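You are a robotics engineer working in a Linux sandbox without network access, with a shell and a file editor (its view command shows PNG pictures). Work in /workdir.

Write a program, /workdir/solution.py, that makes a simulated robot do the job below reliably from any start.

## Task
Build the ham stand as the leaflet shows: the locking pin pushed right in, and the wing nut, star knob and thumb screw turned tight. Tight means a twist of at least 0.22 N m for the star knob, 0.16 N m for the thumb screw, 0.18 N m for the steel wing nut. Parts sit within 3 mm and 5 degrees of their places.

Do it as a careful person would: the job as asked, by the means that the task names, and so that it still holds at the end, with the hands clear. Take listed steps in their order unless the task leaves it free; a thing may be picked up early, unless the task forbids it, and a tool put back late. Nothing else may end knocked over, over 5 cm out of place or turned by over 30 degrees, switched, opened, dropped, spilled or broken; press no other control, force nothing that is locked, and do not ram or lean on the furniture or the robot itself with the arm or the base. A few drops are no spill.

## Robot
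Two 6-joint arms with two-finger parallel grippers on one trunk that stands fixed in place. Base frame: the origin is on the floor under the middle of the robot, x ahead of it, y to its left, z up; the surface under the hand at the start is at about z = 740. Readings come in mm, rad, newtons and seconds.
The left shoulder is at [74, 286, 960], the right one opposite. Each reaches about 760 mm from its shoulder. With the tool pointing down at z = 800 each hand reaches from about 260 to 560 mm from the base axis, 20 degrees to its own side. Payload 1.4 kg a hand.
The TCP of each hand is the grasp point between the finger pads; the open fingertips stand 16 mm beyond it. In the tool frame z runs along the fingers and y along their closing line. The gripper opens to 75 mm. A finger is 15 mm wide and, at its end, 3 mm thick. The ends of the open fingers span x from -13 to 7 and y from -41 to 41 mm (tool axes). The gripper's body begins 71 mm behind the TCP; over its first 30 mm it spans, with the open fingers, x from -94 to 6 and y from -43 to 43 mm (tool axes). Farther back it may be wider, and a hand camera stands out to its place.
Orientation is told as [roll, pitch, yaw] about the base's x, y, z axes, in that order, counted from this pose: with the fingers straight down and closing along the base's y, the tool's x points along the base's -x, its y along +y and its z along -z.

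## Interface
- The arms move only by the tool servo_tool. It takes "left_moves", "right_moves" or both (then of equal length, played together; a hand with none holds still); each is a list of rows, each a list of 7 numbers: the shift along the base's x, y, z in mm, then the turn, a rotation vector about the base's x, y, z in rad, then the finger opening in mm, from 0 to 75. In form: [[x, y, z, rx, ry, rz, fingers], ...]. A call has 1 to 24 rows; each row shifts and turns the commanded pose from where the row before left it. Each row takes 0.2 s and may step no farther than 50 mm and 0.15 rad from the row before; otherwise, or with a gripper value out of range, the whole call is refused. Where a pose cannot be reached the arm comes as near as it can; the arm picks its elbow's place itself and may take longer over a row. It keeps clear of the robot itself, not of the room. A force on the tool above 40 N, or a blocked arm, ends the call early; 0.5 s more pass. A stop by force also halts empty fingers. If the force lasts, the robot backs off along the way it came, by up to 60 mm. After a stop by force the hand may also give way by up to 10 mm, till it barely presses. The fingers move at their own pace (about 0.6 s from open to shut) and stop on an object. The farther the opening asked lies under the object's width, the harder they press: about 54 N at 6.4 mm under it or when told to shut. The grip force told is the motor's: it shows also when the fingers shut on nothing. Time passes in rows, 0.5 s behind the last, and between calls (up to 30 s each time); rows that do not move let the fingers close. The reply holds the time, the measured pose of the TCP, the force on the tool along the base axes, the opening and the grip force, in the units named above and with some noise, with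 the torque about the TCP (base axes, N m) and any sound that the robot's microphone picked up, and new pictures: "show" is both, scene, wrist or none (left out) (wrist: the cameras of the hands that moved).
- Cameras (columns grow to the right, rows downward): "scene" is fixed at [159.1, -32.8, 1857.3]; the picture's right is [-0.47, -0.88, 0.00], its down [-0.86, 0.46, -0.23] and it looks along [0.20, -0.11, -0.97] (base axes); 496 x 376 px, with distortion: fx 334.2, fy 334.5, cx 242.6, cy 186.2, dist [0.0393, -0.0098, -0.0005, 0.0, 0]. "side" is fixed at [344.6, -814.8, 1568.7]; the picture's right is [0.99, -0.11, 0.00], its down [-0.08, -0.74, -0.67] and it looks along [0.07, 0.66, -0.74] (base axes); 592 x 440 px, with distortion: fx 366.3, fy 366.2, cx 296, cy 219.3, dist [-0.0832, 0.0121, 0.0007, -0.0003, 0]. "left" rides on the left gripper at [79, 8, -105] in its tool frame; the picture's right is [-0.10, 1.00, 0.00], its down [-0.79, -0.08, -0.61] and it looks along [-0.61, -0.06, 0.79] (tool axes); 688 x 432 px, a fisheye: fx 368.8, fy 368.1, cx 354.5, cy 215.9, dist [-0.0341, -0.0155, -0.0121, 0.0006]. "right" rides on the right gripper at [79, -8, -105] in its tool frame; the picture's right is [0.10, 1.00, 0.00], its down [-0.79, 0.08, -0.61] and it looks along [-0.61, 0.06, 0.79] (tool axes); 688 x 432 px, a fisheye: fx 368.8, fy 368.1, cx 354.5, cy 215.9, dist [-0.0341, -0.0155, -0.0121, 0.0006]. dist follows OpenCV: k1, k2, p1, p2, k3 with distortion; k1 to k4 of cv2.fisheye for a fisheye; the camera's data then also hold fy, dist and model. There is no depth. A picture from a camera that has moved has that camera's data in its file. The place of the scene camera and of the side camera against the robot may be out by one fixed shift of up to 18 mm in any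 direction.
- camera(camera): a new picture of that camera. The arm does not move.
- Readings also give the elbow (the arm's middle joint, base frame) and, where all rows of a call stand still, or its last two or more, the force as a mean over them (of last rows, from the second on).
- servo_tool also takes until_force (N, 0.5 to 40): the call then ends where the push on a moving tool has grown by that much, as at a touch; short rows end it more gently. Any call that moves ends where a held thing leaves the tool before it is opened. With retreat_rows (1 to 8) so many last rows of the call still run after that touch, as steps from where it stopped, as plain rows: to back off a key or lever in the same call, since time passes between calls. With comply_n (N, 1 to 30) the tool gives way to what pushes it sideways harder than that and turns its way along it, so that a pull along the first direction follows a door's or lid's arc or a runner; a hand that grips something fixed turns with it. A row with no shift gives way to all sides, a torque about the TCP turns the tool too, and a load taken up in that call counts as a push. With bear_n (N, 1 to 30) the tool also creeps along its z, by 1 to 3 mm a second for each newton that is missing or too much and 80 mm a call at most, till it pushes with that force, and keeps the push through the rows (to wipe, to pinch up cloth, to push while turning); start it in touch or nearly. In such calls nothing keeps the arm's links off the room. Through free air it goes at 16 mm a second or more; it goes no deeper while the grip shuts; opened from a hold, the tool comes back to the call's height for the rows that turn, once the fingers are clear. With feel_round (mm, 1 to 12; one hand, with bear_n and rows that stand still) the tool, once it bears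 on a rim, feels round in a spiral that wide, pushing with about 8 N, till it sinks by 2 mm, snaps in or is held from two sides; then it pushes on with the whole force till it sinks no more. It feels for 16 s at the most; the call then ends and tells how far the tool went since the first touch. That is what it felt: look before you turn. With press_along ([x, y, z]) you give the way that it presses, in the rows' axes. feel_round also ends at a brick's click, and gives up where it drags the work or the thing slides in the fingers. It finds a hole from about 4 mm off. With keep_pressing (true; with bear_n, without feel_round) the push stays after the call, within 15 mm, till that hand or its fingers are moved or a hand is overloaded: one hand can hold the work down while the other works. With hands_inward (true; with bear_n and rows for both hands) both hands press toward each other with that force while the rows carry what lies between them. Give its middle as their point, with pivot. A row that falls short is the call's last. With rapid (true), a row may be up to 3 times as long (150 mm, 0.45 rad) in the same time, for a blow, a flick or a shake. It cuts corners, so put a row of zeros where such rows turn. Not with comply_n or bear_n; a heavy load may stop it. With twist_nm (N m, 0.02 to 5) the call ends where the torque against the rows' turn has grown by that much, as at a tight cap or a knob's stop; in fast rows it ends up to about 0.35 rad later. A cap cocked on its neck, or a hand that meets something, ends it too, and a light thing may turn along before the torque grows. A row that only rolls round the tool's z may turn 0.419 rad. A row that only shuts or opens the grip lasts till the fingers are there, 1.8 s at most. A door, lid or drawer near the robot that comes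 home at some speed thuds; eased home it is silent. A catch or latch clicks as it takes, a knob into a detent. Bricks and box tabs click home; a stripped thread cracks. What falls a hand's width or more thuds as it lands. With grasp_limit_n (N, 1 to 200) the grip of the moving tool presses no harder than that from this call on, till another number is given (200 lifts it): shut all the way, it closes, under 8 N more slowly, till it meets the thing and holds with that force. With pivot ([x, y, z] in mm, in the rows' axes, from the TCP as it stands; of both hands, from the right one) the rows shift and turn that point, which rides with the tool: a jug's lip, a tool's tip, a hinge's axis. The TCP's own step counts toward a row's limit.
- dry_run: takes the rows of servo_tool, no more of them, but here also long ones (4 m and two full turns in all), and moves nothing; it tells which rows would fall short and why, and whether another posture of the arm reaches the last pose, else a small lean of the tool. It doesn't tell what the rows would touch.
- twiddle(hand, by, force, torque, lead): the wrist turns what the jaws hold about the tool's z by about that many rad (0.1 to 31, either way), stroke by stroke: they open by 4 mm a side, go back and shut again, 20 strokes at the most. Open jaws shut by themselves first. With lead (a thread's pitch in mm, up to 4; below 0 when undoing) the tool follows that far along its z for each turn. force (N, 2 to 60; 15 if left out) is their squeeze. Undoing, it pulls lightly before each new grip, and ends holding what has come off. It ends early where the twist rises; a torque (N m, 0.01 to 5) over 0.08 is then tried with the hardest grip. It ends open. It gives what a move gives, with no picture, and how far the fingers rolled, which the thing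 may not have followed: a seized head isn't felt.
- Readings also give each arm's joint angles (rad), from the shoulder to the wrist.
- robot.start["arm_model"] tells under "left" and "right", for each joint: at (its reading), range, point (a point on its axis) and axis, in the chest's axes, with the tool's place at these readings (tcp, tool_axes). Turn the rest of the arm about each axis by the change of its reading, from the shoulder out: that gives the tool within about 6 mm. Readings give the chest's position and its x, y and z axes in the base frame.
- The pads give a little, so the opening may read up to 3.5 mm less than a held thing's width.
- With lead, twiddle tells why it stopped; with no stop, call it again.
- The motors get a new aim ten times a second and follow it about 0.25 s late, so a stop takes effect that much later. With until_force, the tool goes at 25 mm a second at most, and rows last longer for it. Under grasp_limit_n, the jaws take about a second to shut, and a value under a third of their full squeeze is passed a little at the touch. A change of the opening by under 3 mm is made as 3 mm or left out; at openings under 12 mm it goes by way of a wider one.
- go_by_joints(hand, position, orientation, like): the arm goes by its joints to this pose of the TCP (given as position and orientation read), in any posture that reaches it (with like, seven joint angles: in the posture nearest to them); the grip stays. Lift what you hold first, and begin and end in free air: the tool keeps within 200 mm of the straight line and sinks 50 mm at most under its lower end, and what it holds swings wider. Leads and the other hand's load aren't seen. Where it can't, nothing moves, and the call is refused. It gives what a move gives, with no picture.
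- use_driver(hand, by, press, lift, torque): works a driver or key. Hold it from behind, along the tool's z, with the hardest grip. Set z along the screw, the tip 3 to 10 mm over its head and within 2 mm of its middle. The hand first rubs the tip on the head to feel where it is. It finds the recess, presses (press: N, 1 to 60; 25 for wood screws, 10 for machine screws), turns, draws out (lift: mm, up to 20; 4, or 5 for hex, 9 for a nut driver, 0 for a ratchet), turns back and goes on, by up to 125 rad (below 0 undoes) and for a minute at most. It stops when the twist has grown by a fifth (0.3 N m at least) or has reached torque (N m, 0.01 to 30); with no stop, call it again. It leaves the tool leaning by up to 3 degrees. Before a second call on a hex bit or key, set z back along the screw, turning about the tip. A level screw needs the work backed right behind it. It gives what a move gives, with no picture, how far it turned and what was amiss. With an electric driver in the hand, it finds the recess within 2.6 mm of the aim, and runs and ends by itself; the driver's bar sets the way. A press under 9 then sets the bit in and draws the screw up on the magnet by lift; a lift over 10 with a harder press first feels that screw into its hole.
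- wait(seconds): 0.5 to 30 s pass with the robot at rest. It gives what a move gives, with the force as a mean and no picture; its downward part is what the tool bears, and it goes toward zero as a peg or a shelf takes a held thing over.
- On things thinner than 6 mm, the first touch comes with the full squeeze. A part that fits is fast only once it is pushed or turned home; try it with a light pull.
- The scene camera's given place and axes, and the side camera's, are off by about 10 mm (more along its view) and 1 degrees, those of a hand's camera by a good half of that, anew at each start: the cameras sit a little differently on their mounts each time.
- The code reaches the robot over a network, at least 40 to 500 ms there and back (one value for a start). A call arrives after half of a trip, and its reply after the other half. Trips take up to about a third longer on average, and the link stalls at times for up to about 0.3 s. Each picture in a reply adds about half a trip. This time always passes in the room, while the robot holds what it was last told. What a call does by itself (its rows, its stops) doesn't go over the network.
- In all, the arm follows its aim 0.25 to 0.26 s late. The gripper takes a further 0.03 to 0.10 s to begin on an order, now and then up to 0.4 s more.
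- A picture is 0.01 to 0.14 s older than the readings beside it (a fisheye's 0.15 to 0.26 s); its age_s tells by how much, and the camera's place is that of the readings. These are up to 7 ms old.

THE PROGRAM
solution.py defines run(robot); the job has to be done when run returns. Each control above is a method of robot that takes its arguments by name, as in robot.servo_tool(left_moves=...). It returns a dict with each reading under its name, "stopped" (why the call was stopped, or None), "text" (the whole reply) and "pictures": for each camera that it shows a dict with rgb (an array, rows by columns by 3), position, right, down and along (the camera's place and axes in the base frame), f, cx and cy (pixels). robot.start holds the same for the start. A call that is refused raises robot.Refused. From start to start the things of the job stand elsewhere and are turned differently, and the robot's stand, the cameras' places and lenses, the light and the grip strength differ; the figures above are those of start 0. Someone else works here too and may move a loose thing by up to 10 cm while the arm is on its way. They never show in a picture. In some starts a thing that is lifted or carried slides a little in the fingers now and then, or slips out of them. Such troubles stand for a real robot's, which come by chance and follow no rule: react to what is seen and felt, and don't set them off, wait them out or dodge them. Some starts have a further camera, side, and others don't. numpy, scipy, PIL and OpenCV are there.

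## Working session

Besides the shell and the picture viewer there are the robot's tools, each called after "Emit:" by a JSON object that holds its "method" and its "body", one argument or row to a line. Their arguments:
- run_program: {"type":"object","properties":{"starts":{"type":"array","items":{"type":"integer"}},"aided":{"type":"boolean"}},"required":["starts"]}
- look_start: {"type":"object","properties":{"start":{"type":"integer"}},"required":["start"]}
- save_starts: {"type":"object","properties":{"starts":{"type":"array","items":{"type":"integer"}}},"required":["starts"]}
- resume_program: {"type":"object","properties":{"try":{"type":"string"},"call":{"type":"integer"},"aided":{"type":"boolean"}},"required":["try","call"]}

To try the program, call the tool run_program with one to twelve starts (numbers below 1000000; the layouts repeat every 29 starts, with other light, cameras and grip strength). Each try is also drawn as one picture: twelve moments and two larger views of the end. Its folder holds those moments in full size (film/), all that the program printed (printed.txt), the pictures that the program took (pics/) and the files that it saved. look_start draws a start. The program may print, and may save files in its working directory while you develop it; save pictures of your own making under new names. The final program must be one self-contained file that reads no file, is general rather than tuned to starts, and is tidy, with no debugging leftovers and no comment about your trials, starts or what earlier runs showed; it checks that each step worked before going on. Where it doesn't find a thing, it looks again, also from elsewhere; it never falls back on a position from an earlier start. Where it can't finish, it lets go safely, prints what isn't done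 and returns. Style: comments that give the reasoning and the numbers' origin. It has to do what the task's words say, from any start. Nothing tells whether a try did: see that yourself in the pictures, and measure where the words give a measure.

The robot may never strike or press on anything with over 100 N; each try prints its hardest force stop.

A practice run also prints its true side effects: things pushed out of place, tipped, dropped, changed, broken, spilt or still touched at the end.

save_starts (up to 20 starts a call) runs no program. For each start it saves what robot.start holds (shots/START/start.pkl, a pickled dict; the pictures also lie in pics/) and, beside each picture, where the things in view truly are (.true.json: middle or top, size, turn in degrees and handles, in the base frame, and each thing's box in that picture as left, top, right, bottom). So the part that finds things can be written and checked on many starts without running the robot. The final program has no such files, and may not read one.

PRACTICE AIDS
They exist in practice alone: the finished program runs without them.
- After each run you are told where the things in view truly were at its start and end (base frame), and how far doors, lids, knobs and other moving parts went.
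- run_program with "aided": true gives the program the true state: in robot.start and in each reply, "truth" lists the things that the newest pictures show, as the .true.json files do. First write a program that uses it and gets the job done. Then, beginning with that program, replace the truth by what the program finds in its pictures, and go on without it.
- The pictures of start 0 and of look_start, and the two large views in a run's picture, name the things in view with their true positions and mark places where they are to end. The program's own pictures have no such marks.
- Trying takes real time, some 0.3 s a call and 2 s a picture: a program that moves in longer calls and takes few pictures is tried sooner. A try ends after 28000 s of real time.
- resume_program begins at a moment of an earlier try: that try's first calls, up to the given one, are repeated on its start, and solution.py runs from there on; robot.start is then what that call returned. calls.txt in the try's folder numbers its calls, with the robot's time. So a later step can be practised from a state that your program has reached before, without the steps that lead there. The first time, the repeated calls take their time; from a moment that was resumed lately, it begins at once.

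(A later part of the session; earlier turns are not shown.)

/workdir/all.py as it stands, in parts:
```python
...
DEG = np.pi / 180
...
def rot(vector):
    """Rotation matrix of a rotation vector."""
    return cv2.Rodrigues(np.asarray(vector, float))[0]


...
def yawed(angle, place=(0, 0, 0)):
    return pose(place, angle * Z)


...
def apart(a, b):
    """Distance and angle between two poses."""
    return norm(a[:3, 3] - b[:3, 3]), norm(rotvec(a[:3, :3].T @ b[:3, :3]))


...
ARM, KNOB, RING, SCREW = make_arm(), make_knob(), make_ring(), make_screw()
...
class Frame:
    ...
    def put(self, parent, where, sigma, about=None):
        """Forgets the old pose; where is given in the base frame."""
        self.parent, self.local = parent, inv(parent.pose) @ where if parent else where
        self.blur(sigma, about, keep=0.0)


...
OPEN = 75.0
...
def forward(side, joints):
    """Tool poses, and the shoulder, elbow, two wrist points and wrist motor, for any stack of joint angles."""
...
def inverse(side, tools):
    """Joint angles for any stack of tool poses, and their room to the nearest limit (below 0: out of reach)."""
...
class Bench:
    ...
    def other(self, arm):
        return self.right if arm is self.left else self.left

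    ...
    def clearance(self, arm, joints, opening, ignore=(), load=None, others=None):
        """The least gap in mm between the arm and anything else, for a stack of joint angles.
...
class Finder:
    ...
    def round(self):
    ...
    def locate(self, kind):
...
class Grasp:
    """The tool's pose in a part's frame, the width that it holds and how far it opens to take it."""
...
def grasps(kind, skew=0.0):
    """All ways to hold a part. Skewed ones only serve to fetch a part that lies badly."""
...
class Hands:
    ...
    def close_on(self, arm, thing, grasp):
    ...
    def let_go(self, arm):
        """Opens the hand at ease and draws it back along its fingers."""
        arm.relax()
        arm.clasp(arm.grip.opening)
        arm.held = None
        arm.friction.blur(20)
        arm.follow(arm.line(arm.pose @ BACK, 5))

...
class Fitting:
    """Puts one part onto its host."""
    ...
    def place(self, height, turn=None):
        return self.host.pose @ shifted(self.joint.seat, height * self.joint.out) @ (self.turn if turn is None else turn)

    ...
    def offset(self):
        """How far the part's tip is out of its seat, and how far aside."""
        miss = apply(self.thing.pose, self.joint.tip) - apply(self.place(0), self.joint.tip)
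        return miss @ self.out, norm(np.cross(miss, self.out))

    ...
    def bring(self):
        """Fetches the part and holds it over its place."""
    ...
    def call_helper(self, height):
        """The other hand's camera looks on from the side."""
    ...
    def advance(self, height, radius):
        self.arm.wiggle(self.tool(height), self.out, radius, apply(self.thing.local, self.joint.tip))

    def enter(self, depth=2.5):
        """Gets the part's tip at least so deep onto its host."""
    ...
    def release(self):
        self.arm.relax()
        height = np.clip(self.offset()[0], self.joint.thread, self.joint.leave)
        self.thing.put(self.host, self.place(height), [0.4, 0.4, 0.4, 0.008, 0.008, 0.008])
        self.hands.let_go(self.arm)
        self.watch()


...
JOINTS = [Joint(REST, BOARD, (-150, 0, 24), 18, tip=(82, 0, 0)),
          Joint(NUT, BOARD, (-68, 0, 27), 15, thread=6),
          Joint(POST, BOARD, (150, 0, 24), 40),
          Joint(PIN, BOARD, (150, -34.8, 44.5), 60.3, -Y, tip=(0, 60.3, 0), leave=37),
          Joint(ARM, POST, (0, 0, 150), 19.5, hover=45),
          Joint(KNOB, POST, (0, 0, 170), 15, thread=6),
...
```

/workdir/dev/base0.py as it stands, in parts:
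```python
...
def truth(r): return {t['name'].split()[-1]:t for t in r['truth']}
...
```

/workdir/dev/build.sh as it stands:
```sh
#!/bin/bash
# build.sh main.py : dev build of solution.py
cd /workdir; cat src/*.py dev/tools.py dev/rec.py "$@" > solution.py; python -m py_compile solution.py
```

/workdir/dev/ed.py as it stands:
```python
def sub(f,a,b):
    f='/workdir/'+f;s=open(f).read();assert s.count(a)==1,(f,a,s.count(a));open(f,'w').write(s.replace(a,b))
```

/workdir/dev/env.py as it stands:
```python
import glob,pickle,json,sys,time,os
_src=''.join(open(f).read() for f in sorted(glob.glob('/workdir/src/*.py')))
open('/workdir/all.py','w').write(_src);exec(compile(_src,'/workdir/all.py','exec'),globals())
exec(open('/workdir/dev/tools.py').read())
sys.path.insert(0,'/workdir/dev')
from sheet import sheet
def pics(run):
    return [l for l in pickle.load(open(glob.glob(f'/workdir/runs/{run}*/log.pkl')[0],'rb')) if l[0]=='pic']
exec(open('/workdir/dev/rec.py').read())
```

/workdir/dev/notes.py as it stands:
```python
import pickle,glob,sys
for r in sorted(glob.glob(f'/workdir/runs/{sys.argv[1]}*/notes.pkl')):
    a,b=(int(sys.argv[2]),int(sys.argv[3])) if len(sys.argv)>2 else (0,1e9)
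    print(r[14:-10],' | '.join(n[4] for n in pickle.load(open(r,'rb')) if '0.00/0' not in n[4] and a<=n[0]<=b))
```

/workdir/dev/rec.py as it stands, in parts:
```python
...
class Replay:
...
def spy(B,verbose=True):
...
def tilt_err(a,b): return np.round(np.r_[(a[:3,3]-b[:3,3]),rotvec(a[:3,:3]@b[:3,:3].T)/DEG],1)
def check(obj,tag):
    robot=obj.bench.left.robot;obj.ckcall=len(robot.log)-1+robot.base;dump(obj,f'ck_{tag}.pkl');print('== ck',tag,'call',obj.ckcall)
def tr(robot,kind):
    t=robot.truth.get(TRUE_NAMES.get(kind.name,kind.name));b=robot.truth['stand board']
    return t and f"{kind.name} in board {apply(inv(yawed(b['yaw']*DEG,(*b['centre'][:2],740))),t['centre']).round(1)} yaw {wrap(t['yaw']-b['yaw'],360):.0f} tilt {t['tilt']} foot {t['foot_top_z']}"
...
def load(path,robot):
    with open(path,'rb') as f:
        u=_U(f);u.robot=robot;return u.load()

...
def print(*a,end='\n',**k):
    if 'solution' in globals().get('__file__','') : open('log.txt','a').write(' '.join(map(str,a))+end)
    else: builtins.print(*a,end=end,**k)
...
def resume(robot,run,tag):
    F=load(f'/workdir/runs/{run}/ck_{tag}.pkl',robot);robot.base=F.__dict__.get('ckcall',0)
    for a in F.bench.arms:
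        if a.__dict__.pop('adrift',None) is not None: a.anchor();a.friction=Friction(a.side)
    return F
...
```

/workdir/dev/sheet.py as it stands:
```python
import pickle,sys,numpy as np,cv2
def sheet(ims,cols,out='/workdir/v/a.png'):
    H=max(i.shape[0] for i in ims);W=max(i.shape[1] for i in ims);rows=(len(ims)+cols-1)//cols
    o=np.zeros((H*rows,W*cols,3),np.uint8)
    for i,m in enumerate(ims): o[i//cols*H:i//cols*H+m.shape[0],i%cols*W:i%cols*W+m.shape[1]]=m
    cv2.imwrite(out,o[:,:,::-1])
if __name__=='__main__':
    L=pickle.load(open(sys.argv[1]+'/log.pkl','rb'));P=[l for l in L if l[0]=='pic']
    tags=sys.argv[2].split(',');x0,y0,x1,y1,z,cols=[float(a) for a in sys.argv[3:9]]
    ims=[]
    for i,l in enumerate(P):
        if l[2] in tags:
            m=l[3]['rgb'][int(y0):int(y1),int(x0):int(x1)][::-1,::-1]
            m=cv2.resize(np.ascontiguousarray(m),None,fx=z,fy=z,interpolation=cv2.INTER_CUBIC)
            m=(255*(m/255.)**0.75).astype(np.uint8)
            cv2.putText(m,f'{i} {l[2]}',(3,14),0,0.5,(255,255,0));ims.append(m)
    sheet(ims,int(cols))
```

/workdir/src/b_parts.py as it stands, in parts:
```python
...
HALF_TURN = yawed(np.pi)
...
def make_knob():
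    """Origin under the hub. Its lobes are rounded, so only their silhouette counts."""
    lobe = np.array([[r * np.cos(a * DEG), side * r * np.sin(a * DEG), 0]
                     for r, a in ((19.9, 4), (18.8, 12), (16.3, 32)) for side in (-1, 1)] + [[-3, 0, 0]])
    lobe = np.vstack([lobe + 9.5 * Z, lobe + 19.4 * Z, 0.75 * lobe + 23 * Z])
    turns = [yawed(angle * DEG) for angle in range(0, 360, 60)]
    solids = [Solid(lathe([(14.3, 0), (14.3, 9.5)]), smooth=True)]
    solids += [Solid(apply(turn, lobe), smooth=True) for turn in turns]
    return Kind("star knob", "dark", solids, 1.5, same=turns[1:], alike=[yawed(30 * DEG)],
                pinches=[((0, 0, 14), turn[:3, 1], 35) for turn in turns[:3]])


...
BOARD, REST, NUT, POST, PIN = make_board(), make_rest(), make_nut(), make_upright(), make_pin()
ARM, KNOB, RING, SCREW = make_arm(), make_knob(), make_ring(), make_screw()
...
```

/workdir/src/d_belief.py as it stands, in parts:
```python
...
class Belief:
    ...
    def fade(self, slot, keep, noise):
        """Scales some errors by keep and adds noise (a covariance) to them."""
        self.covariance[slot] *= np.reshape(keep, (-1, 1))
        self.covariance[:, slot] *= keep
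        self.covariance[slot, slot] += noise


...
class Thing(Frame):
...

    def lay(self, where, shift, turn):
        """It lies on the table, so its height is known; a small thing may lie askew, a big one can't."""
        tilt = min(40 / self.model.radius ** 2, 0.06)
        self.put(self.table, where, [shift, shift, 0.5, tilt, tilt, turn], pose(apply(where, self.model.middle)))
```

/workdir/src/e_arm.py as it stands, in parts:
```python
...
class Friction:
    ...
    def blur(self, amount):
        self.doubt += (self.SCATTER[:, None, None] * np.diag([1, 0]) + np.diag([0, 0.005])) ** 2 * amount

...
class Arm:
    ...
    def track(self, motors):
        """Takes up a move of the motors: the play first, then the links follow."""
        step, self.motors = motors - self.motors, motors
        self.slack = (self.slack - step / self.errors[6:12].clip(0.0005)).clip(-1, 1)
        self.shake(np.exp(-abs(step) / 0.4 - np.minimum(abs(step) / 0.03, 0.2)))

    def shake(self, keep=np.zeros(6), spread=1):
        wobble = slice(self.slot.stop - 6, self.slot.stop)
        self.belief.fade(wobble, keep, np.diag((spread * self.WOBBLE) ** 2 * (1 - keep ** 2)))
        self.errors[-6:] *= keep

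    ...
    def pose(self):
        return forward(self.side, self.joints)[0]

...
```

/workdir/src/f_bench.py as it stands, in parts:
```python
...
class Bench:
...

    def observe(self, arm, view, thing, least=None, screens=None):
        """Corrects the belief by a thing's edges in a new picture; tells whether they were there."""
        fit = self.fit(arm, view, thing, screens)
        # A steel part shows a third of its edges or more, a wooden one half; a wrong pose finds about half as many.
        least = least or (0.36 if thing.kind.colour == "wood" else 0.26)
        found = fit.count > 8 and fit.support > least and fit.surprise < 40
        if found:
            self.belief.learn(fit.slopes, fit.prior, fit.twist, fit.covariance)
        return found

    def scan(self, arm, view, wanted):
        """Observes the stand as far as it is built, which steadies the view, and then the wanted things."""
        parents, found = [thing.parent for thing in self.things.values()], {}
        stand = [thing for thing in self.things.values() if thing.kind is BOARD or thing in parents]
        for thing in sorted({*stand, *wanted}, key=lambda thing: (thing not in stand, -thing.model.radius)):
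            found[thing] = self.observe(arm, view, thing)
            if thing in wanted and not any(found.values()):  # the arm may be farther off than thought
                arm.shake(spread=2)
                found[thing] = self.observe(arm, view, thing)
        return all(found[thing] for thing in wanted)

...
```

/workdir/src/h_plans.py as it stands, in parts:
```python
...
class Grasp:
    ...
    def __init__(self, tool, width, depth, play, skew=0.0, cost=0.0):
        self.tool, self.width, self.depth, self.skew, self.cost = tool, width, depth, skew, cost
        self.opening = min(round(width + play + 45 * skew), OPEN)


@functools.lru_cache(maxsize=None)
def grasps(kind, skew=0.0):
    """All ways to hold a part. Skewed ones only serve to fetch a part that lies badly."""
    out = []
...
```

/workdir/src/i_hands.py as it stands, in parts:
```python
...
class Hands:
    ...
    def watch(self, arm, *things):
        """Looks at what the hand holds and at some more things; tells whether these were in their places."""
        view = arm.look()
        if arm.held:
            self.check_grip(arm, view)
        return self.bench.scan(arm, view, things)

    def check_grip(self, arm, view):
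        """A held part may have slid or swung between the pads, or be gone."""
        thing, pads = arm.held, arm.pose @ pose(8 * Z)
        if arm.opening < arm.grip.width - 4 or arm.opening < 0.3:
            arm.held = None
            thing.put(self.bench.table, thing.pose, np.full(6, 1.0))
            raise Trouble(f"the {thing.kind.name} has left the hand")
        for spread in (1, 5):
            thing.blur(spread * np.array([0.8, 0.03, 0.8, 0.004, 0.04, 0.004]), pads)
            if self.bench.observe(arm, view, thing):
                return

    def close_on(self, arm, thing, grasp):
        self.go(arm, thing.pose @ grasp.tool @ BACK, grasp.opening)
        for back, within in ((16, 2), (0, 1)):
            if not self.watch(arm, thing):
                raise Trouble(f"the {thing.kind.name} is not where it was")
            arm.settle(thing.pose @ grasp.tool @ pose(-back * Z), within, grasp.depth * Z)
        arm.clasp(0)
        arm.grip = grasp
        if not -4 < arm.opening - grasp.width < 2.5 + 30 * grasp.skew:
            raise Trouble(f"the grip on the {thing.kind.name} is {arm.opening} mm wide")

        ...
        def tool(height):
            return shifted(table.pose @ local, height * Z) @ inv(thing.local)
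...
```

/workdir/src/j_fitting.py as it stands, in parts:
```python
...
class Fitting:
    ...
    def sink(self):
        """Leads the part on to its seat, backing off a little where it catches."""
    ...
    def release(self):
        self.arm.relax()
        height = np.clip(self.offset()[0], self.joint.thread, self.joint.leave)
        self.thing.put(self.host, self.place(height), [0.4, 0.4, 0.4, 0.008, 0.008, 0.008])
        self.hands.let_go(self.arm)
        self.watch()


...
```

View /workdir/v/a.png

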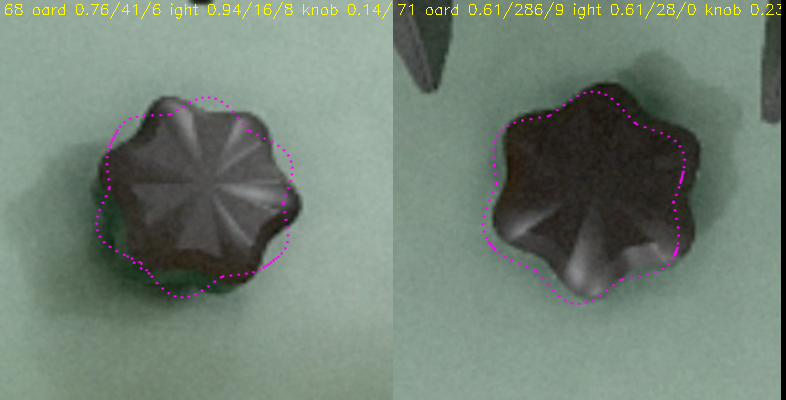

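```bash
cd /workdir; python - <<'EOF'
import sys;sys.path.insert(0,'dev')
from ed import sub
sub('src/f_bench.py','''    def observe(self, arm, view, thing, least=None, screens=None):
        """Corrects the belief by a thing's edges in a new picture; tells whether they were there."""
        fit = self.fit(arm, view, thing, screens)
''','''    def observe(self, arm, view, thing, least=None, screens=None, wary=False):
        """Corrects the belief by a thing's edges in a new picture; tells whether they were there.

        If wary, a middling fit is tried again as though the thing had been nudged and the arm were farther off.
        """
        fit = self.fit(arm, view, thing, screens)
        if wary and fit.count > 8 and (fit.support < 0.6 or fit.surprise > 15):
            before = self.belief.covariance.copy()
            arm.shake(1, 1.5)
            thing.nudge()
            wide = self.fit(arm, view, thing, screens)
            if wide.support > 1.15 * fit.support + 2 / fit.count or fit.surprise > 15 and wide.evidence > fit.evidence + 3:
                fit = wide
            else:
                self.belief.covariance = before
''')
sub('src/f_bench.py','''            found[thing] = self.observe(arm, view, thing)
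            if thing in wanted and not any(found.values()):  # the arm may be farther off than thought
                arm.shake(spread=2)
                found[thing] = self.observe(arm, view, thing)
''','''            found[thing] = self.observe(arm, view, thing, wary=thing in wanted)
''')
sub('src/e_arm.py','''        self.shake(np.exp(-abs(step) / 0.4 - np.minimum(abs(step) / 0.03, 0.2)))

    def shake(self, keep=np.zeros(6), spread=1):
        wobble = slice(self.slot.stop - 6, self.slot.stop)
        self.belief.fade(wobble, keep, np.diag((spread * self.WOBBLE) ** 2 * (1 - keep ** 2)))
''','''        keep = np.exp(-abs(step) / 0.4 - np.minimum(abs(step) / 0.03, 0.2))
        self.shake(keep, np.sqrt(1 - keep ** 2))

    def shake(self, keep=0, spread=1):
        """Keeps a share of the wobble and adds some that is new."""
        self.belief.fade(slice(self.slot.stop - 6, self.slot.stop), keep, np.diag((spread * self.WOBBLE) ** 2))
''')
sub('src/d_belief.py','''    def lay(self, where, shift, turn):''','''    def nudge(self, scale=1.0):
        """Allows for what may befall it: to slide and swing between the pads, to slide on the table, to rock on its host."""
        size, middle = self.model.radius, pose(self.middle)
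        if self.parent is self.table:
            shift = 3 + size / 50
            self.blur(scale * np.array([shift, shift, 0.5, 0.5 / size, 0.5 / size, shift / size]), middle)
        elif isinstance(self.parent, Thing):
            self.blur(scale * np.array([1, 1, 1, 0.03, 0.03, max(0.03, 2 / size)]))
        else:
            self.blur(scale * np.array([4, 0.15, 4, 0.02, 0.2, 0.02]), self.parent.pose @ pose(8 * Z))

    def lay(self, where, shift, turn):''')
sub('src/i_hands.py','''        thing, pads = arm.held, arm.pose @ pose(8 * Z)
''','''        thing = arm.held
''')
sub('src/i_hands.py','''        for spread in (1, 5):
            thing.blur(spread * np.array([0.8, 0.03, 0.8, 0.004, 0.04, 0.004]), pads)
            if self.bench.observe(arm, view, thing):
                return
''','''        thing.nudge(0.2)
        self.bench.observe(arm, view, thing, wary=True)
''')
EOF
cat > dev/m12.py <<'EOF'

@guarded
def run(robot):
    W=resume(robot,'056_start3','done4');B=W.bench;spy(B,False);F=W.finder;H=W.hands
    JOINTS[5].thread=JOINTS[5].leave=0
    for k in (5,):
        J=JOINTS[k];F.locate(J.kind);W=Fitting(H,J);W.bring();print(W.arm.name,W.arm.grip.tool.round(2));W.call_helper(J.stroke+5);check(W,f'hover{k}')
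        W.enter();check(W,f'in{k}')
        for h in (8,4,0):
            W.advance(h,1);W.watch();print(h,np.round(W.offset(),1),W.arm.force,tr(robot,J.kind),tr(robot,ARM))
        J.thread=J.leave=W.offset()[0]
        W.release();print('free',tilt_err(W.thing.pose,W.place(0)),tr(robot,J.kind));check(W,f'done{k}')
EOF
dev/build.sh dev/m12.py
```

```text
(no output)
```

Emit:
{"method": "resume_program", "body": {
  "try": "056_start3",
  "call": 742,
  "aided": true
}}

```text
start 3: the program ran to its end; ended at 1658 s after 16 calls; force stops 0; side effects: jamonero knob is still touched; picture: runs/057_start3/film.png
truly, at the start (base frame, mm): stand board middle [419.0, -87.0, 772.0], turned -89.0 degrees; spiked rest middle [297.0, 373.0, 765.0], turned 109.0 degrees; upright middle [517.0, 404.0, 832.0], turned -123.0 degrees; locking pin middle [293.0, -328.0, 751.0], turned 163.0 degrees; wooden arm middle [585.0, -402.0, 750.0], turned -101.0 degrees; hoof ring middle [442.0, 259.0, 818.0], turned -91.0 degrees; steel wing nut middle [295.0, -99.0, 747.0], turned -139.0 degrees; star knob middle [456.0, -363.0, 751.0], turned 128.0 degrees; thumb screw middle [547.0, 155.0, 748.0], turned 176.0 degrees; pine holder middle [442.0, 264.0, 762.0], turned -91.0 degrees; leaflet middle [722.0, -101.0, 873.0], turned -88.0 degrees
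truly, at the end (base frame, mm): stand board middle [418.0, -87.0, 772.0], turned -89.0 degrees; spiked rest middle [417.0, 29.0, 789.0], turned -89.0 degrees; upright middle [420.0, -237.0, 857.0], turned 91.0 degrees; locking pin middle [402.0, -237.0, 784.0], turned 91.0 degrees; wooden arm middle [421.0, -278.0, 923.0], turned 91.0 degrees; hoof ring middle [442.0, 259.0, 818.0], turned -91.0 degrees; steel wing nut middle [417.0, -19.0, 778.0], turned 36.0 degrees; star knob middle [455.0, -363.0, 751.0], turned 128.0 degrees; thumb screw middle [547.0, 155.0, 748.0], turned 176.0 degrees; pine holder middle [442.0, 264.0, 762.0], turned -91.0 degrees; leaflet middle [722.0, -101.0, 873.0], turned -88.0 degrees
EXC <run_path>.Trouble: the grip on the star knob is 39.0 mm wide
```

```bash
cd /workdir; cat runs/057_start3/log.txt;  python dev/notes.py 057 | cut -c1-3000
```

```text
alike [ 46.3 -15.6]
close_on:1823 < take:1826 < fetch:1870 < bring:1940 < run:2246 < run:2236 Trouble('the grip on the star knob is 39.0 mm wide')
calls 17 pics 0 real 22 robot 17 clock 1657.5
057_start3 r5:oard 0.72/115/5 d4.0/0.5 | r5:ight 0.74/13/0 d0.0/0.0 | r8:oard 0.75/39/6 d3.3/0.4 | r8:ight 0.16/14/0 d0.4/0.1 | r8:knob 0.71/68/2 d3.2/1.0 | r8:knob 0.72/68/0 d0.3/0.2 | r8:knob 0.28/69/1 d0.2/0.5 | r8:knob 0.71/57/3 d2.4/0.1 | r8:knob 0.73/57/1 d0.6/0.2 | r8:knob 0.17/57/0 d0.1/0.2 | r11:oard 0.60/286/9 d3.9/0.7 | r11:ight 0.63/28/0 d0.1/0.0 | r11:knob 0.22/59/1 d1.0/0.3 | r11:knob 0.69/60/2 d3.2/1.2 | r14:oard 0.64/223/4 d2.5/0.5 | r14:ight 0.47/13/0 d0.1/0.0 | r14:knob 0.61/68/9 d2.2/0.5
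```

```bash
cd /workdir; python - <<'EOF'
import pickle,numpy as np,cv2
L=pickle.load(open('runs/057_start3/rec.pkl','rb'))
for k in range(12,17): print(k,L[k][2]['right_opening'],L[k][2]['right_gripper_force'],L[k][2]['right_position'],L[k][2]['right_orientation'],L[k][1].get('right_moves',[[0]])[-1][-1])
EOF
ls runs/057_start3 runs/057_start3/film; python dev/show.py 057 big knob pad70 11 14
```

```text
12 51.2 0.0 [458.0, -360.5, 782.9] [0.012, 0.283, 0.688] 51.0
13 51.2 0.1 [461.1, -359.9, 780.9] [0.0, 0.271, 0.677] 51.0
14 51.2 0.0 [461.3, -360.1, 780.8] [0.0, 0.269, 0.675] 51.0
15 51.2 0.1 [455.9, -363.2, 767.5] [0.018, 0.288, 0.682] 51.0
16 39.0 55.0 [455.8, -363.4, 767.1] [0.019, 0.288, 0.684] 0.0
runs/057_start3:
calls.txt
film
film.png
log.txt
notes.pkl
pics
printed.txt
rec.pkl
solution.py

runs/057_start3/film:
00_1461s.png
01_1461s.png
02_1538s.png
03_1538s.png
04_1538s.png
05_1538s.png
06_1622s.png
07_1622s.png
08_1622s.png
09_1622s.png
10_1658s.png
11_1658s.png
```

View /workdir/v/a.png

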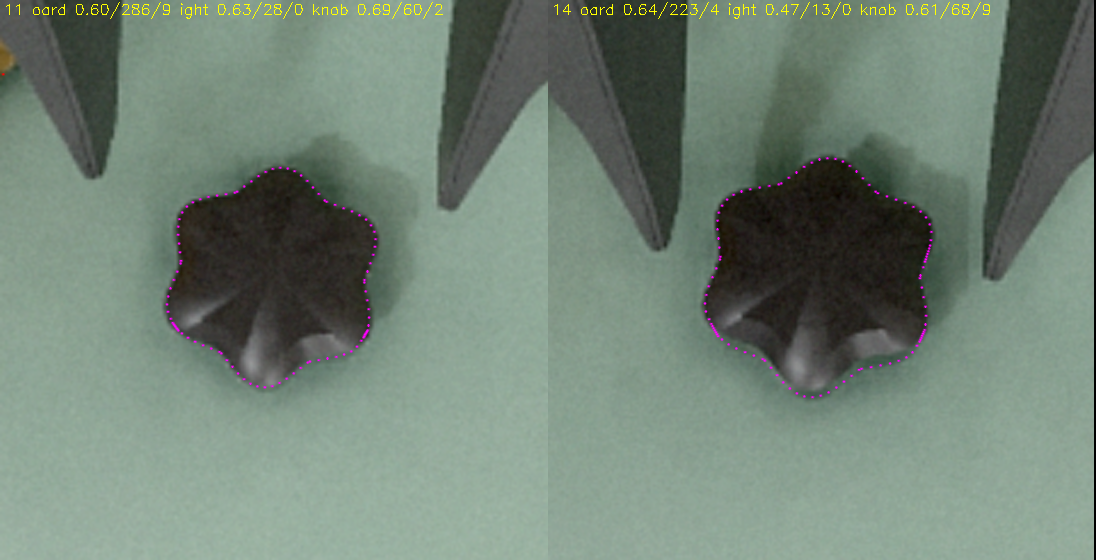

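```bash
cd /workdir; python - <<'EOF'
import sys;sys.path.insert(0,'dev')
from ed import sub
sub('src/b_parts.py',"turn[:3, 1], 35) for turn","turn[:3, 1], 39) for turn")
EOF
cat > dev/m12.py <<'EOF'

@guarded
def run(robot):
    W=resume(robot,'056_start3','done4');B=W.bench;spy(B,False);F=W.finder;H=W.hands
    JOINTS[5].thread=JOINTS[5].leave=0
    F.locate(KNOB);th=B.things[KNOB];arm=B.right
    for a in (0,10,20,30,45):
        g=min(grasps(KNOB),key=lambda g:apart(th.pose@g.tool,arm.pose)[1]+3*(1+g.tool[2,2])+g.cost) if a==0 else g
        g2=Grasp(yawed(a*DEG)@g.tool,39,g.depth,16)
        with contextlib.suppress(Trouble): H.close_on(arm,th,g2)
        print(a,arm.opening,robot.truth['star knob']['yaw']);H.let_go(arm)
    for k in (5,):
        J=JOINTS[k];W=Fitting(H,J);W.bring();print(W.arm.name,W.arm.grip.tool.round(2));W.call_helper(J.stroke+5);check(W,f'hover{k}')
        W.enter();check(W,f'in{k}')
        for h in (8,4,0):
            W.advance(h,1);W.watch();print(h,np.round(W.offset(),1),W.arm.force,tr(robot,J.kind),tr(robot,ARM))
        J.thread=J.leave=W.offset()[0]
        W.release();print('free',tilt_err(W.thing.pose,W.place(0)),tr(robot,J.kind));check(W,f'done{k}')
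EOF
dev/build.sh dev/m12.py
```

```text
(no output)
```

Emit:
{"method": "resume_program", "body": {
  "try": "056_start3",
  "call": 742,
  "aided": true
}}

```text
start 3: the program ran to its end; ended at 1804 s after 110 calls; force stops 0; side effects: jamonero arm is still touched; picture: runs/058_start3/film.png
truly, at the start (base frame, mm): stand board middle [419.0, -87.0, 772.0], turned -89.0 degrees; spiked rest middle [297.0, 373.0, 765.0], turned 109.0 degrees; upright middle [517.0, 404.0, 832.0], turned -123.0 degrees; locking pin middle [293.0, -328.0, 751.0], turned 163.0 degrees; wooden arm middle [585.0, -402.0, 750.0], turned -101.0 degrees; hoof ring middle [442.0, 259.0, 818.0], turned -91.0 degrees; steel wing nut middle [295.0, -99.0, 747.0], turned -139.0 degrees; star knob middle [456.0, -363.0, 751.0], turned 128.0 degrees; thumb screw middle [547.0, 155.0, 748.0], turned 176.0 degrees; pine holder middle [442.0, 264.0, 762.0], turned -91.0 degrees; leaflet middle [722.0, -101.0, 873.0], turned -88.0 degrees
truly, at the end (base frame, mm): stand board middle [496.0, -89.0, 772.0], turned -66.0 degrees; spiked rest middle [449.0, 16.0, 789.0], turned -66.0 degrees; upright middle [558.0, -227.0, 857.0], turned 114.0 degrees; locking pin middle [539.0, -234.0, 784.0], turned 116.0 degrees; wooden arm middle [575.0, -265.0, 922.0], turned 114.0 degrees; hoof ring middle [442.0, 259.0, 818.0], turned -91.0 degrees; steel wing nut middle [468.0, -27.0, 778.0], turned 59.0 degrees; star knob middle [448.0, -364.0, 751.0], turned 122.0 degrees; thumb screw middle [547.0, 155.0, 748.0], turned 176.0 degrees; pine holder middle [442.0, 264.0, 762.0], turned -91.0 degrees; leaflet middle [754.0, -96.0, 873.0], turned -82.0 degrees
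EXC <run_path>.Trouble: the right arm is stopped on its way
```

```bash
cd /workdir; cat runs/058_start3/log.txt;  python dev/notes.py 058 | tr '|' '\n' | grep  'knob' | tr '\n' '|' | cut -c1-2500
```

```text
alike [ 47.3 -14.1]
0 39.0 130.0
10 38.2 130.0
20 33.8 120.0
30 34.1 122.0
45 37.7 122.0
  [103] STOP stopped in row 6 (right hand): the arm was blocked (hand on something outside); the commanded pose is now the measured one
  [107] STOP stopped in row 6 (right hand): the arm was blocked (hand on something outside); the commanded pose is now the measured one
travel:1266 < go:1795 < close_on:1815 < take:1826 < fetch:1870 < bring:1940 < run:2252 < run:2236 Trouble('the right arm is stopped on its way')
calls 111 pics 0 real 117 robot 104 clock 1803.8
 r8:knob 0.74/68/2 d3.7/1.2 | r8:knob 0.74/68/0 d0.2/0.1 | r8:knob 0.27/70/0 d0.2/0.3 | r8:knob 0.70/57/4 d2.6/0.2 | r8:knob 0.72/57/1 d0.6/0.1 | r8:knob 0.21/57/0 d0.1/0.3 | r10:knob 0.72/63/2 d1.6/0.3 | r18:knob 0.21/77/0 d0.6/0.1 | r18:knob 0.59/77/1 d3.2/1.9 | r28:knob 0.62/72/9 d3.6/0.4 | r37:knob 0.63/76/1 d0.7/0.2 | r45:knob 0.66/69/7 d2.3/0.3 | r54:knob 0.67/76/1 d1.2/0.3 | r68:knob 0.26/68/1 d0.8/0.2 | r68:knob 0.73/69/3 d3.8/10.0 | r74:knob 0.63/75/2 d1.4/0.3 | r89:knob 0.70/60/6 d3.0/0.9 | r92:knob 0.64/78/2 d0.9/0.7|
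```

```bash
cd /workdir; export OMP_NUM_THREADS=1; cat > dev/r6.py <<'EOF'
# r6.py RUN SIDE CKRUN TAG a b: clearance along the rows
from env import *
run,name,ck,tag=sys.argv[1:5];robot=Replay(run+'*');W=load(glob.glob(f'/workdir/runs/{ck}*/ck_{tag}.pkl')[0],robot);B=W.bench;arm=getattr(B,name);L=robot.all
def mot(r): return np.delete(r[name+'_joint angles'],2)
for i in range(int(sys.argv[5]),int(sys.argv[6])):
    n,kw,r=L[i];rows=kw.get(name+'_moves') or []
    if not rows: print(i,n);continue
    C=forward(arm.side,mot(L[i-1][2]))[0];Q=[]
    for row in rows: C=pose(C[:3,3]+row[:3],rot(row[3:6])@C[:3,:3]);Q.append(inverse(arm.side,C)[0])
    Q=np.array(Q);g=B.clearance(arm,Q+arm.errors[:6],rows[-1][6],(B.other(arm),))
    print(i,len(rows),'end',Q[-1],'mot',mot(r),np.round(r[name+'_position']),r[name+'_ft_force'],'gaps',g.round().astype(int),round(r['clock'],1))
EOF
python dev/r6.py 058 right 056 done4 80 106
```

```text
80 3 end [-0.241  0.785  1.54   0.791  1.551  0.785] mot [-0.241  0.834  1.527  0.794  1.552  0.771] [ 452. -361.  766.] [0.0, -0.3, -1.4] gaps [-5 -7 -7] 1739.1
81 3 end [-0.241  0.903  1.527  0.817  1.553  0.794] mot [-0.241  0.846  1.527  0.799  1.552  0.784] [ 449. -360.  762.] [-1.2, -1.2, 0.8] gaps [-10 -13 -13] 1740.5
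82 3 end [-0.242  0.82   1.527  0.801  1.55   0.749] mot [-0.241  0.848  1.529  0.806  1.552  0.777] [ 447. -360.  761.] [0.8, -0.2, -1.6] gaps [2 2 2] 1741.7
83 2 end [-0.241  0.848  1.529  0.806  1.552  0.777] mot [-0.241  0.848  1.529  0.808  1.552  0.771] [ 446. -360.  761.] [0.7, -0.4, 0.4] gaps [-5 -5] 1742.9
84 1 end [-0.241  0.85   1.53   0.796  1.552  0.781] mot [-0.243  0.848  1.529  0.808  1.55   0.771] [ 446. -360.  761.] [-0.1, 0.2, -0.2] gaps [-6] 1743.7
85 2 end [-0.243  0.848  1.529  0.808  1.55   0.771] mot [-0.241  0.848  1.529  0.808  1.552  0.773] [ 446. -360.  761.] [0.7, -0.4, -0.4] gaps [4 4] 1744.9
86 10 end [-0.253  0.747  1.472  0.94   1.552  0.756] mot [-0.244  0.796  1.513  0.869  1.578  0.77 ] [ 445. -366.  785.] [-0.4, 3.3, -8.1] gaps [ -1  -6 -11 -16 -21 -26 -31 -26 -21 -21] 1747.5
87 24 end [-0.126  0.664  1.218  0.317  1.769  1.859] mot [-0.119  0.675  1.126  0.346  1.787  1.861] [ 706. -372. 1046.] [4.4, 0.3, 1.3] gaps [-6 -7 -7 -9 -8 13 36 60 66 63 62 61 61 62 64 66 73 78 82 86 90 92 86 86] 1754.7
88 24 end [-0.233  0.785  1.453  0.91   1.528  0.57 ] mot [-0.222  0.75   1.457  0.929  1.531  0.545] [ 453. -358.  816.] [-1.0, 0.7, 1.3] gaps [ 94  95  96  95  95  96 100 106 106  48  45  22  14  15  15  15  16  16  13  -4   1 -17 -20 -20] 1760.2
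89 2 end [-0.217  0.718  1.438  0.949  1.511  0.531] mot [-0.22   0.749  1.457  0.93   1.529  0.545] [ 453. -358.  817.] [-1.0, 0.7, 0.1] gaps [-4 -4] 1761.3
90 7 end [-0.219  0.84   1.52   0.823  1.583  0.516] mot [-0.22   0.813  1.496  0.848  1.566  0.522] [ 447. -363.  781.] [-0.1, -0.2, 1.5] gaps [-14 -18 -13  -7   0  -1  -1] 1763.7
91 3 end [-0.219  0.821  1.478  0.867  1.57   0.569] mot [-0.22   0.82   1.496  0.848  1.567  0.548] [ 447. -362.  779.] [-2.0, 0.8, 0.7] gaps [-11  -8  -8] 1764.9
92 2 end [-0.22   0.791  1.495  0.848  1.552  0.536] mot [-0.22   0.82   1.496  0.85   1.566  0.548] [ 446. -362.  779.] [0.6, -0.1, -1.2] gaps [-15 -15] 1766.0
93 4 end [-0.22   0.891  1.494  0.804  1.566  0.504] mot [-0.218  0.853  1.496  0.812  1.566  0.518] [ 448. -363.  765.] [-0.1, 0.1, 1.4] gaps [ 2  2 -3 -3] 1767.7
94 3 end [-0.216  0.856  1.496  0.825  1.566  0.516] mot [-0.22   0.859  1.496  0.812  1.566  0.508] [ 447. -364.  763.] [-0.7, 0.4, 1.3] gaps [2 2 2] 1769.0
95 2 end [-0.22   0.859  1.496  0.812  1.566  0.508] mot [-0.22   0.859  1.496  0.812  1.566  0.508] [ 447. -363.  763.] [-1.1, -0.1, 0.6] gaps [-6 -6] 1770.7
96 1 end [-0.221  0.83   1.494  0.813  1.566  0.518] mot [-0.22   0.859  1.496  0.812  1.566  0.51 ] [ 447. -363.  763.] [0.2, 0.2, -0.5] gaps [-2] 1771.7
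97 2 end [-0.22   0.859  1.496  0.812  1.566  0.51 ] mot [-0.22   0.857  1.496  0.812  1.564  0.51 ] [ 447. -364.  763.] [0.5, 0.3, 0.5] gaps [3 3] 1772.9
98 10 end [-0.228  0.75   1.442  0.943  1.563  0.495] mot [-0.222  0.77   1.463  0.93   1.564  0.503] [ 446. -364.  807.] [0.1, 0.5, -1.6] gaps [ -3  -8 -13 -16 -16 -15 -12 -12 -11 -11] 1775.5
99 24 end [-0.536  0.283  0.986  0.906  1.108 -0.253] mot [-0.538  0.365  0.878  0.974  1.094 -0.225] [ 508. -488. 1172.] [0.2, 1.5, -0.7] gaps [-11 -12   7   9  17  18  25  87  87  88  89  89  90  90  90  91  91  92  92  93  94  94  95  95] 1785.1
100 24 end [-0.175  0.965  0.854  1.252  1.532 -0.509] mot [-0.188  0.85   0.918  1.208  1.48  -0.574] [ 524. -397.  900.] [-0.9, -0.5, 0.4] gaps [92 92 93 93 93 94 95 95 95 94 92 91 91 90 89 88 86 85 84 82 81 79 78 76] 1790.6
101 7 end [-0.025  1.037  1.043  1.313  1.699 -0.572] mot [-0.098  0.915  0.946  1.241  1.693 -0.522] [ 506. -386.  871.] [-0.1, -11.4, 27.7] gaps [38 30 22 14 12  7  7] 1792.7
102 3 end [-0.142  0.874  0.772  1.2    1.665 -0.497] mot [-0.101  0.901  0.932  1.251  1.7   -0.52 ] [ 508. -388.  880.] [-2.5, -4.0, 7.9] gaps [48 79 79] 1794.1
103 6 end [-0.025  1.025  1.08   1.319  1.731 -0.592] mot [-0.094  0.89   0.944  1.23   1.731 -0.536] [ 511. -391.  883.] [-1.8, -1.4, 7.1] gaps [30 23  9  6  6  6] 1796.3
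104 wait
105 go_by_joints
```

View /workdir/runs/058_start3/film.png

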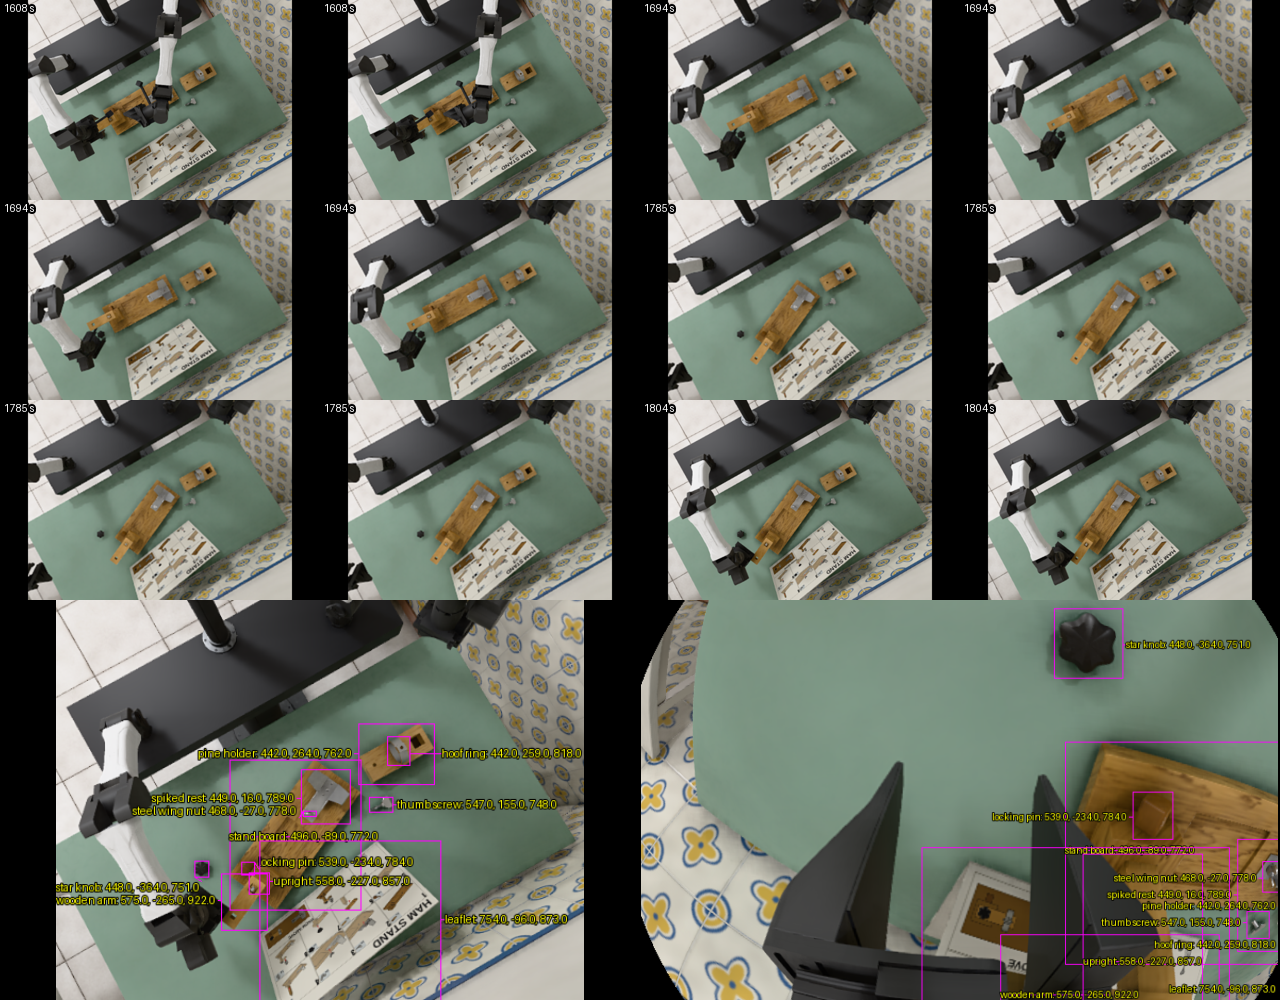

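```bash
cd /workdir; python - <<'EOF'
import sys;sys.path.insert(0,'dev')
from ed import sub
sub('src/b_parts.py',"turn[:3, 1], 39) for turn","turn[:3, 0], 37.6) for turn")
sub('src/b_parts.py','''Its lobes are rounded, so only their silhouette counts."""''','''Its lobes are rounded, so only their silhouette counts; the pads hold it best by two lobes' tips."""''')
sub('src/h_plans.py','''        self.opening = min(round(width + play + 45 * skew), OPEN)
''','''        self.opening = min(round(width + play + 45 * skew), OPEN)

    def holds(self, opening):
        """Whether shut fingers stand this far apart on the part. Their pads give a little."""
        return max(self.width - 5, 0.4) < opening < self.width + 2.5 + 30 * self.skew
''')
sub('src/i_hands.py',"if arm.opening < arm.grip.width - 4 or arm.opening < 0.3:","if not arm.grip.holds(min(arm.opening, arm.grip.width)):")
sub('src/i_hands.py',"if not -4 < arm.opening - grasp.width < 2.5 + 30 * grasp.skew:","if not grasp.holds(arm.opening):")
sub('src/j_fitting.py','''        self.thing.put(self.host, self.place(height), [''','''        self.turn = np.eye(4)  # all its like turns are the same thing, and its own riders count from this one
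        self.thing.put(self.host, self.place(height), [''')
EOF
cat > dev/m12.py <<'EOF'

@guarded
def run(robot):
    H=resume(robot,'053_start3','done3');B=H.bench;spy(B,False);F=H.finder;p=B.things[POST];p.local=p.local@HALF_TURN;print(p.local.round(2))
    JOINTS[5].thread=JOINTS[5].leave=0
    for k in (4,5):
        J=JOINTS[k];F.locate(J.kind);W=Fitting(H,J);W.bring();print(W.arm.name,W.arm.grip.tool.round(2),W.arm.opening);W.call_helper(J.stroke+5);check(W,f'hover{k}')
        W.enter();check(W,f'in{k}')
        if k==4: W.sink()
        else:
            for h in (8,4,0):
                W.advance(h,1);W.watch();print(h,np.round(W.offset(),1),W.arm.force,tr(robot,J.kind),tr(robot,ARM))
            J.thread=J.leave=W.offset()[0]
        W.release();print('free',tilt_err(W.thing.pose,W.place(0)),tr(robot,J.kind));check(W,f'done{k}')
EOF
dev/build.sh dev/m12.py
```

```text
(no output)
```

Emit:
{"method": "resume_program", "body": {
  "try": "053_start3",
  "call": 682,
  "aided": true
}}

```text
start 3: the program ran to its end; ended at 1776 s after 123 calls; force stops 0; side effects: none; picture: runs/059_start3/film.png
truly, at the start (base frame, mm): stand board middle [419.0, -87.0, 772.0], turned -89.0 degrees; spiked rest middle [297.0, 373.0, 765.0], turned 109.0 degrees; upright middle [517.0, 404.0, 832.0], turned -123.0 degrees; locking pin middle [293.0, -328.0, 751.0], turned 163.0 degrees; wooden arm middle [585.0, -402.0, 750.0], turned -101.0 degrees; hoof ring middle [442.0, 259.0, 818.0], turned -91.0 degrees; steel wing nut middle [295.0, -99.0, 747.0], turned -139.0 degrees; star knob middle [456.0, -363.0, 751.0], turned 128.0 degrees; thumb screw middle [547.0, 155.0, 748.0], turned 176.0 degrees; pine holder middle [442.0,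 264.0, 762.0], turned -91.0 degrees; leaflet middle [722.0, -101.0, 873.0], turned -88.0 degrees
truly, at the end (base frame, mm): stand board middle [418.0, -87.0, 772.0], turned -89.0 degrees; spiked rest middle [417.0, 29.0, 789.0], turned -89.0 degrees; upright middle [421.0, -235.0, 857.0], turned 91.0 degrees; locking pin middle [402.0, -237.0, 784.0], turned 91.0 degrees; wooden arm middle [420.0, -194.0, 923.0], turned -89.0 degrees; hoof ring middle [442.0, 259.0, 818.0], turned -91.0 degrees; steel wing nut middle [417.0, -19.0, 778.0], turned 36.0 degrees; star knob middle [421.0, -234.0, 953.0], turned 1.0 degrees; thumb screw middle [547.0, 155.0, 748.0], turned 176.0 degrees; leaflet middle [722.0, -101.0, 873.0], turned -88.0 degrees; pine holder middle [442.0, 264.0, 762.0], turned -91.0 degrees
```

```bash
cd /workdir; cat runs/059_start3/log.txt;  python dev/notes.py 059 | tr '|' '\n' | grep  'knob' | tr '\n' '|' | cut -c1-2500
```

```text
[[  1.     0.01  -0.   149.98]
 [ -0.01   1.     0.    -0.06]
 [  0.    -0.     1.    25.07]
 [  0.     0.     0.     1.  ]]
alike [177.8 120.9]
right [[ -0.92   0.    -0.38 -41.56]
 [  0.     1.     0.     0.  ]
 [  0.38   0.    -0.92  18.31]
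 [  0.     0.     0.     1.  ]] 39.3
helper cost 3.992446515198651
== ck hover4 call 723
  aimed [22.   0.3]
enter 0 -0.1 1.3
  aimed [22.7  0.2]
enter 1 0.1 5.5
  aimed [22.1  0.1]
enter 2 -4.1 0.3
== ck in4 call 749
sink 0 [-0.2  1.1] lowest 0.0
free [ 0.  -0.1  0.2 -0.7  0.2  0. ] wooden arm in board [108.    0.1 183. ] yaw 0 tilt 2 foot [910.0, 936.0]
== ck done4 call 759
alike [65.3 -5.2]
right [[ 0.75 -0.5   0.43 -3.9 ]
 [-0.43 -0.87 -0.25  2.25]
 [ 0.5   0.   -0.87 21.79]
 [ 0.    0.    0.    1.  ]] 34.1
helper cost 13.167584142611712
== ck hover5 call 783
  aimed [18.8  0.1]
enter 0 -2.8 1.0
== ck in5 call 790
8 [12.4  0.9] [-0.1 -0.7  1.5] star knob in board [147.   -0.6 213. ] yaw 90 tilt 1 foot [941.0, 965.0] wooden arm in board [107.    0.1 183. ] yaw 0 tilt 3 foot [909.0, 936.0]
4 [12.4  0.7] [-1.4  1.4  1.2] star knob in board [147.   -0.6 213. ] yaw 90 tilt 1 foot [941.0, 965.0] wooden arm in board [107.    0.1 183. ] yaw 0 tilt 3 foot [909.0, 936.0]
0 [12.9  0.9] [-1.8  0.7  1.7] star knob in board [148.    0.4 213. ] yaw 90 tilt 1 foot [941.0, 965.0] wooden arm in board [108.    1.1 183. ] yaw 0 tilt 3 foot [910.0, 936.0]
free [ 0.1  0.4 13.  -0.1  0.1  0.2] star knob in board [147.    0.4 213. ] yaw 90 tilt 1 foot [941.0, 965.0]
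== ck done5 call 805
calls 124 pics 0 real 233 robot 193 clock 1776.3
 r84:knob 0.78/76/1 d2.2/1.0 | r84:knob 0.78/76/0 d0.1/0.1 | r84:knob 0.33/76/0 d0.1/0.2 | r84:knob 0.79/72/5 d3.5/0.5 | r84:knob 0.80/72/0 d0.4/0.1 | r84:knob 0.30/73/0 d0.3/0.1 | r88:knob 0.78/60/16 d3.5/0.5 | r88:knob 0.86/60/4 d4.1/0.7 | r90:knob 0.87/67/1 d1.0/0.1 | r97:knob 0.83/61/1 d1.0/0.9 | r103:knob 0.85/61/0 d0.2/0.3 | r107:knob 0.81/61/0 d0.1/0.5 | r110:knob 0.84/61/0 d0.1/0.2 | r113:knob 0.80/61/0 d0.1/0.4 | r116:knob 0.83/61/0 d0.1/0.6 | r122:knob 0.88/59/1 d0.4/0.3 |
```

```bash
cd /workdir; python dev/notes.py 059 100 124 | cut -c1-2500;  python dev/show.py 059 full 103 104 116 122
```

```text
059_start3 r103:knob 0.85/61/0 d0.2/0.3 | r103:oard 0.87/140/2 d1.8/0.2 | r103:ight 0.45/48/3 d0.8/0.1 | r103:ight 0.63/49/0 d1.5/0.4 | l104:oard 0.58/624/7 d2.9/0.1 | l104:ight 0.67/82/6 d2.1/0.5 | r107:knob 0.81/61/0 d0.1/0.5 | r107:oard 0.83/140/1 d0.7/0.2 | r107:ight 0.65/49/2 d0.7/0.2 | l108:oard 0.59/650/4 d1.5/0.1 | l108:ight 0.65/60/1 d0.5/0.1 | r110:knob 0.84/61/0 d0.1/0.2 | r110:oard 0.81/163/2 d0.9/0.1 | r110:ight 0.69/49/3 d0.6/0.2 | l111:oard 0.60/650/3 d1.2/0.1 | l111:ight 0.65/60/0 d0.3/0.0 | r113:knob 0.80/61/0 d0.1/0.4 | r113:oard 0.81/162/2 d1.1/0.1 | r113:ight 0.69/50/2 d0.4/0.1 | l114:oard 0.60/650/2 d1.2/0.0 | l114:ight 0.66/59/0 d0.3/0.0 | r116:knob 0.83/61/0 d0.1/0.6 | r116:oard 0.89/143/1 d1.0/0.1 | r116:ight 0.69/48/7 d1.2/0.1 | l117:oard 0.60/650/1 d1.0/0.0 | l117:ight 0.62/59/1 d0.4/0.0 | r122:oard 0.82/181/2 d1.4/0.1 | r122:ight 0.65/125/9 d0.9/0.2 | r122:knob 0.88/59/1 d0.4/0.3 | l123:oard 0.60/655/1 d0.7/0.0 | l123:ight 0.61/94/1 d0.6/0.1
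```

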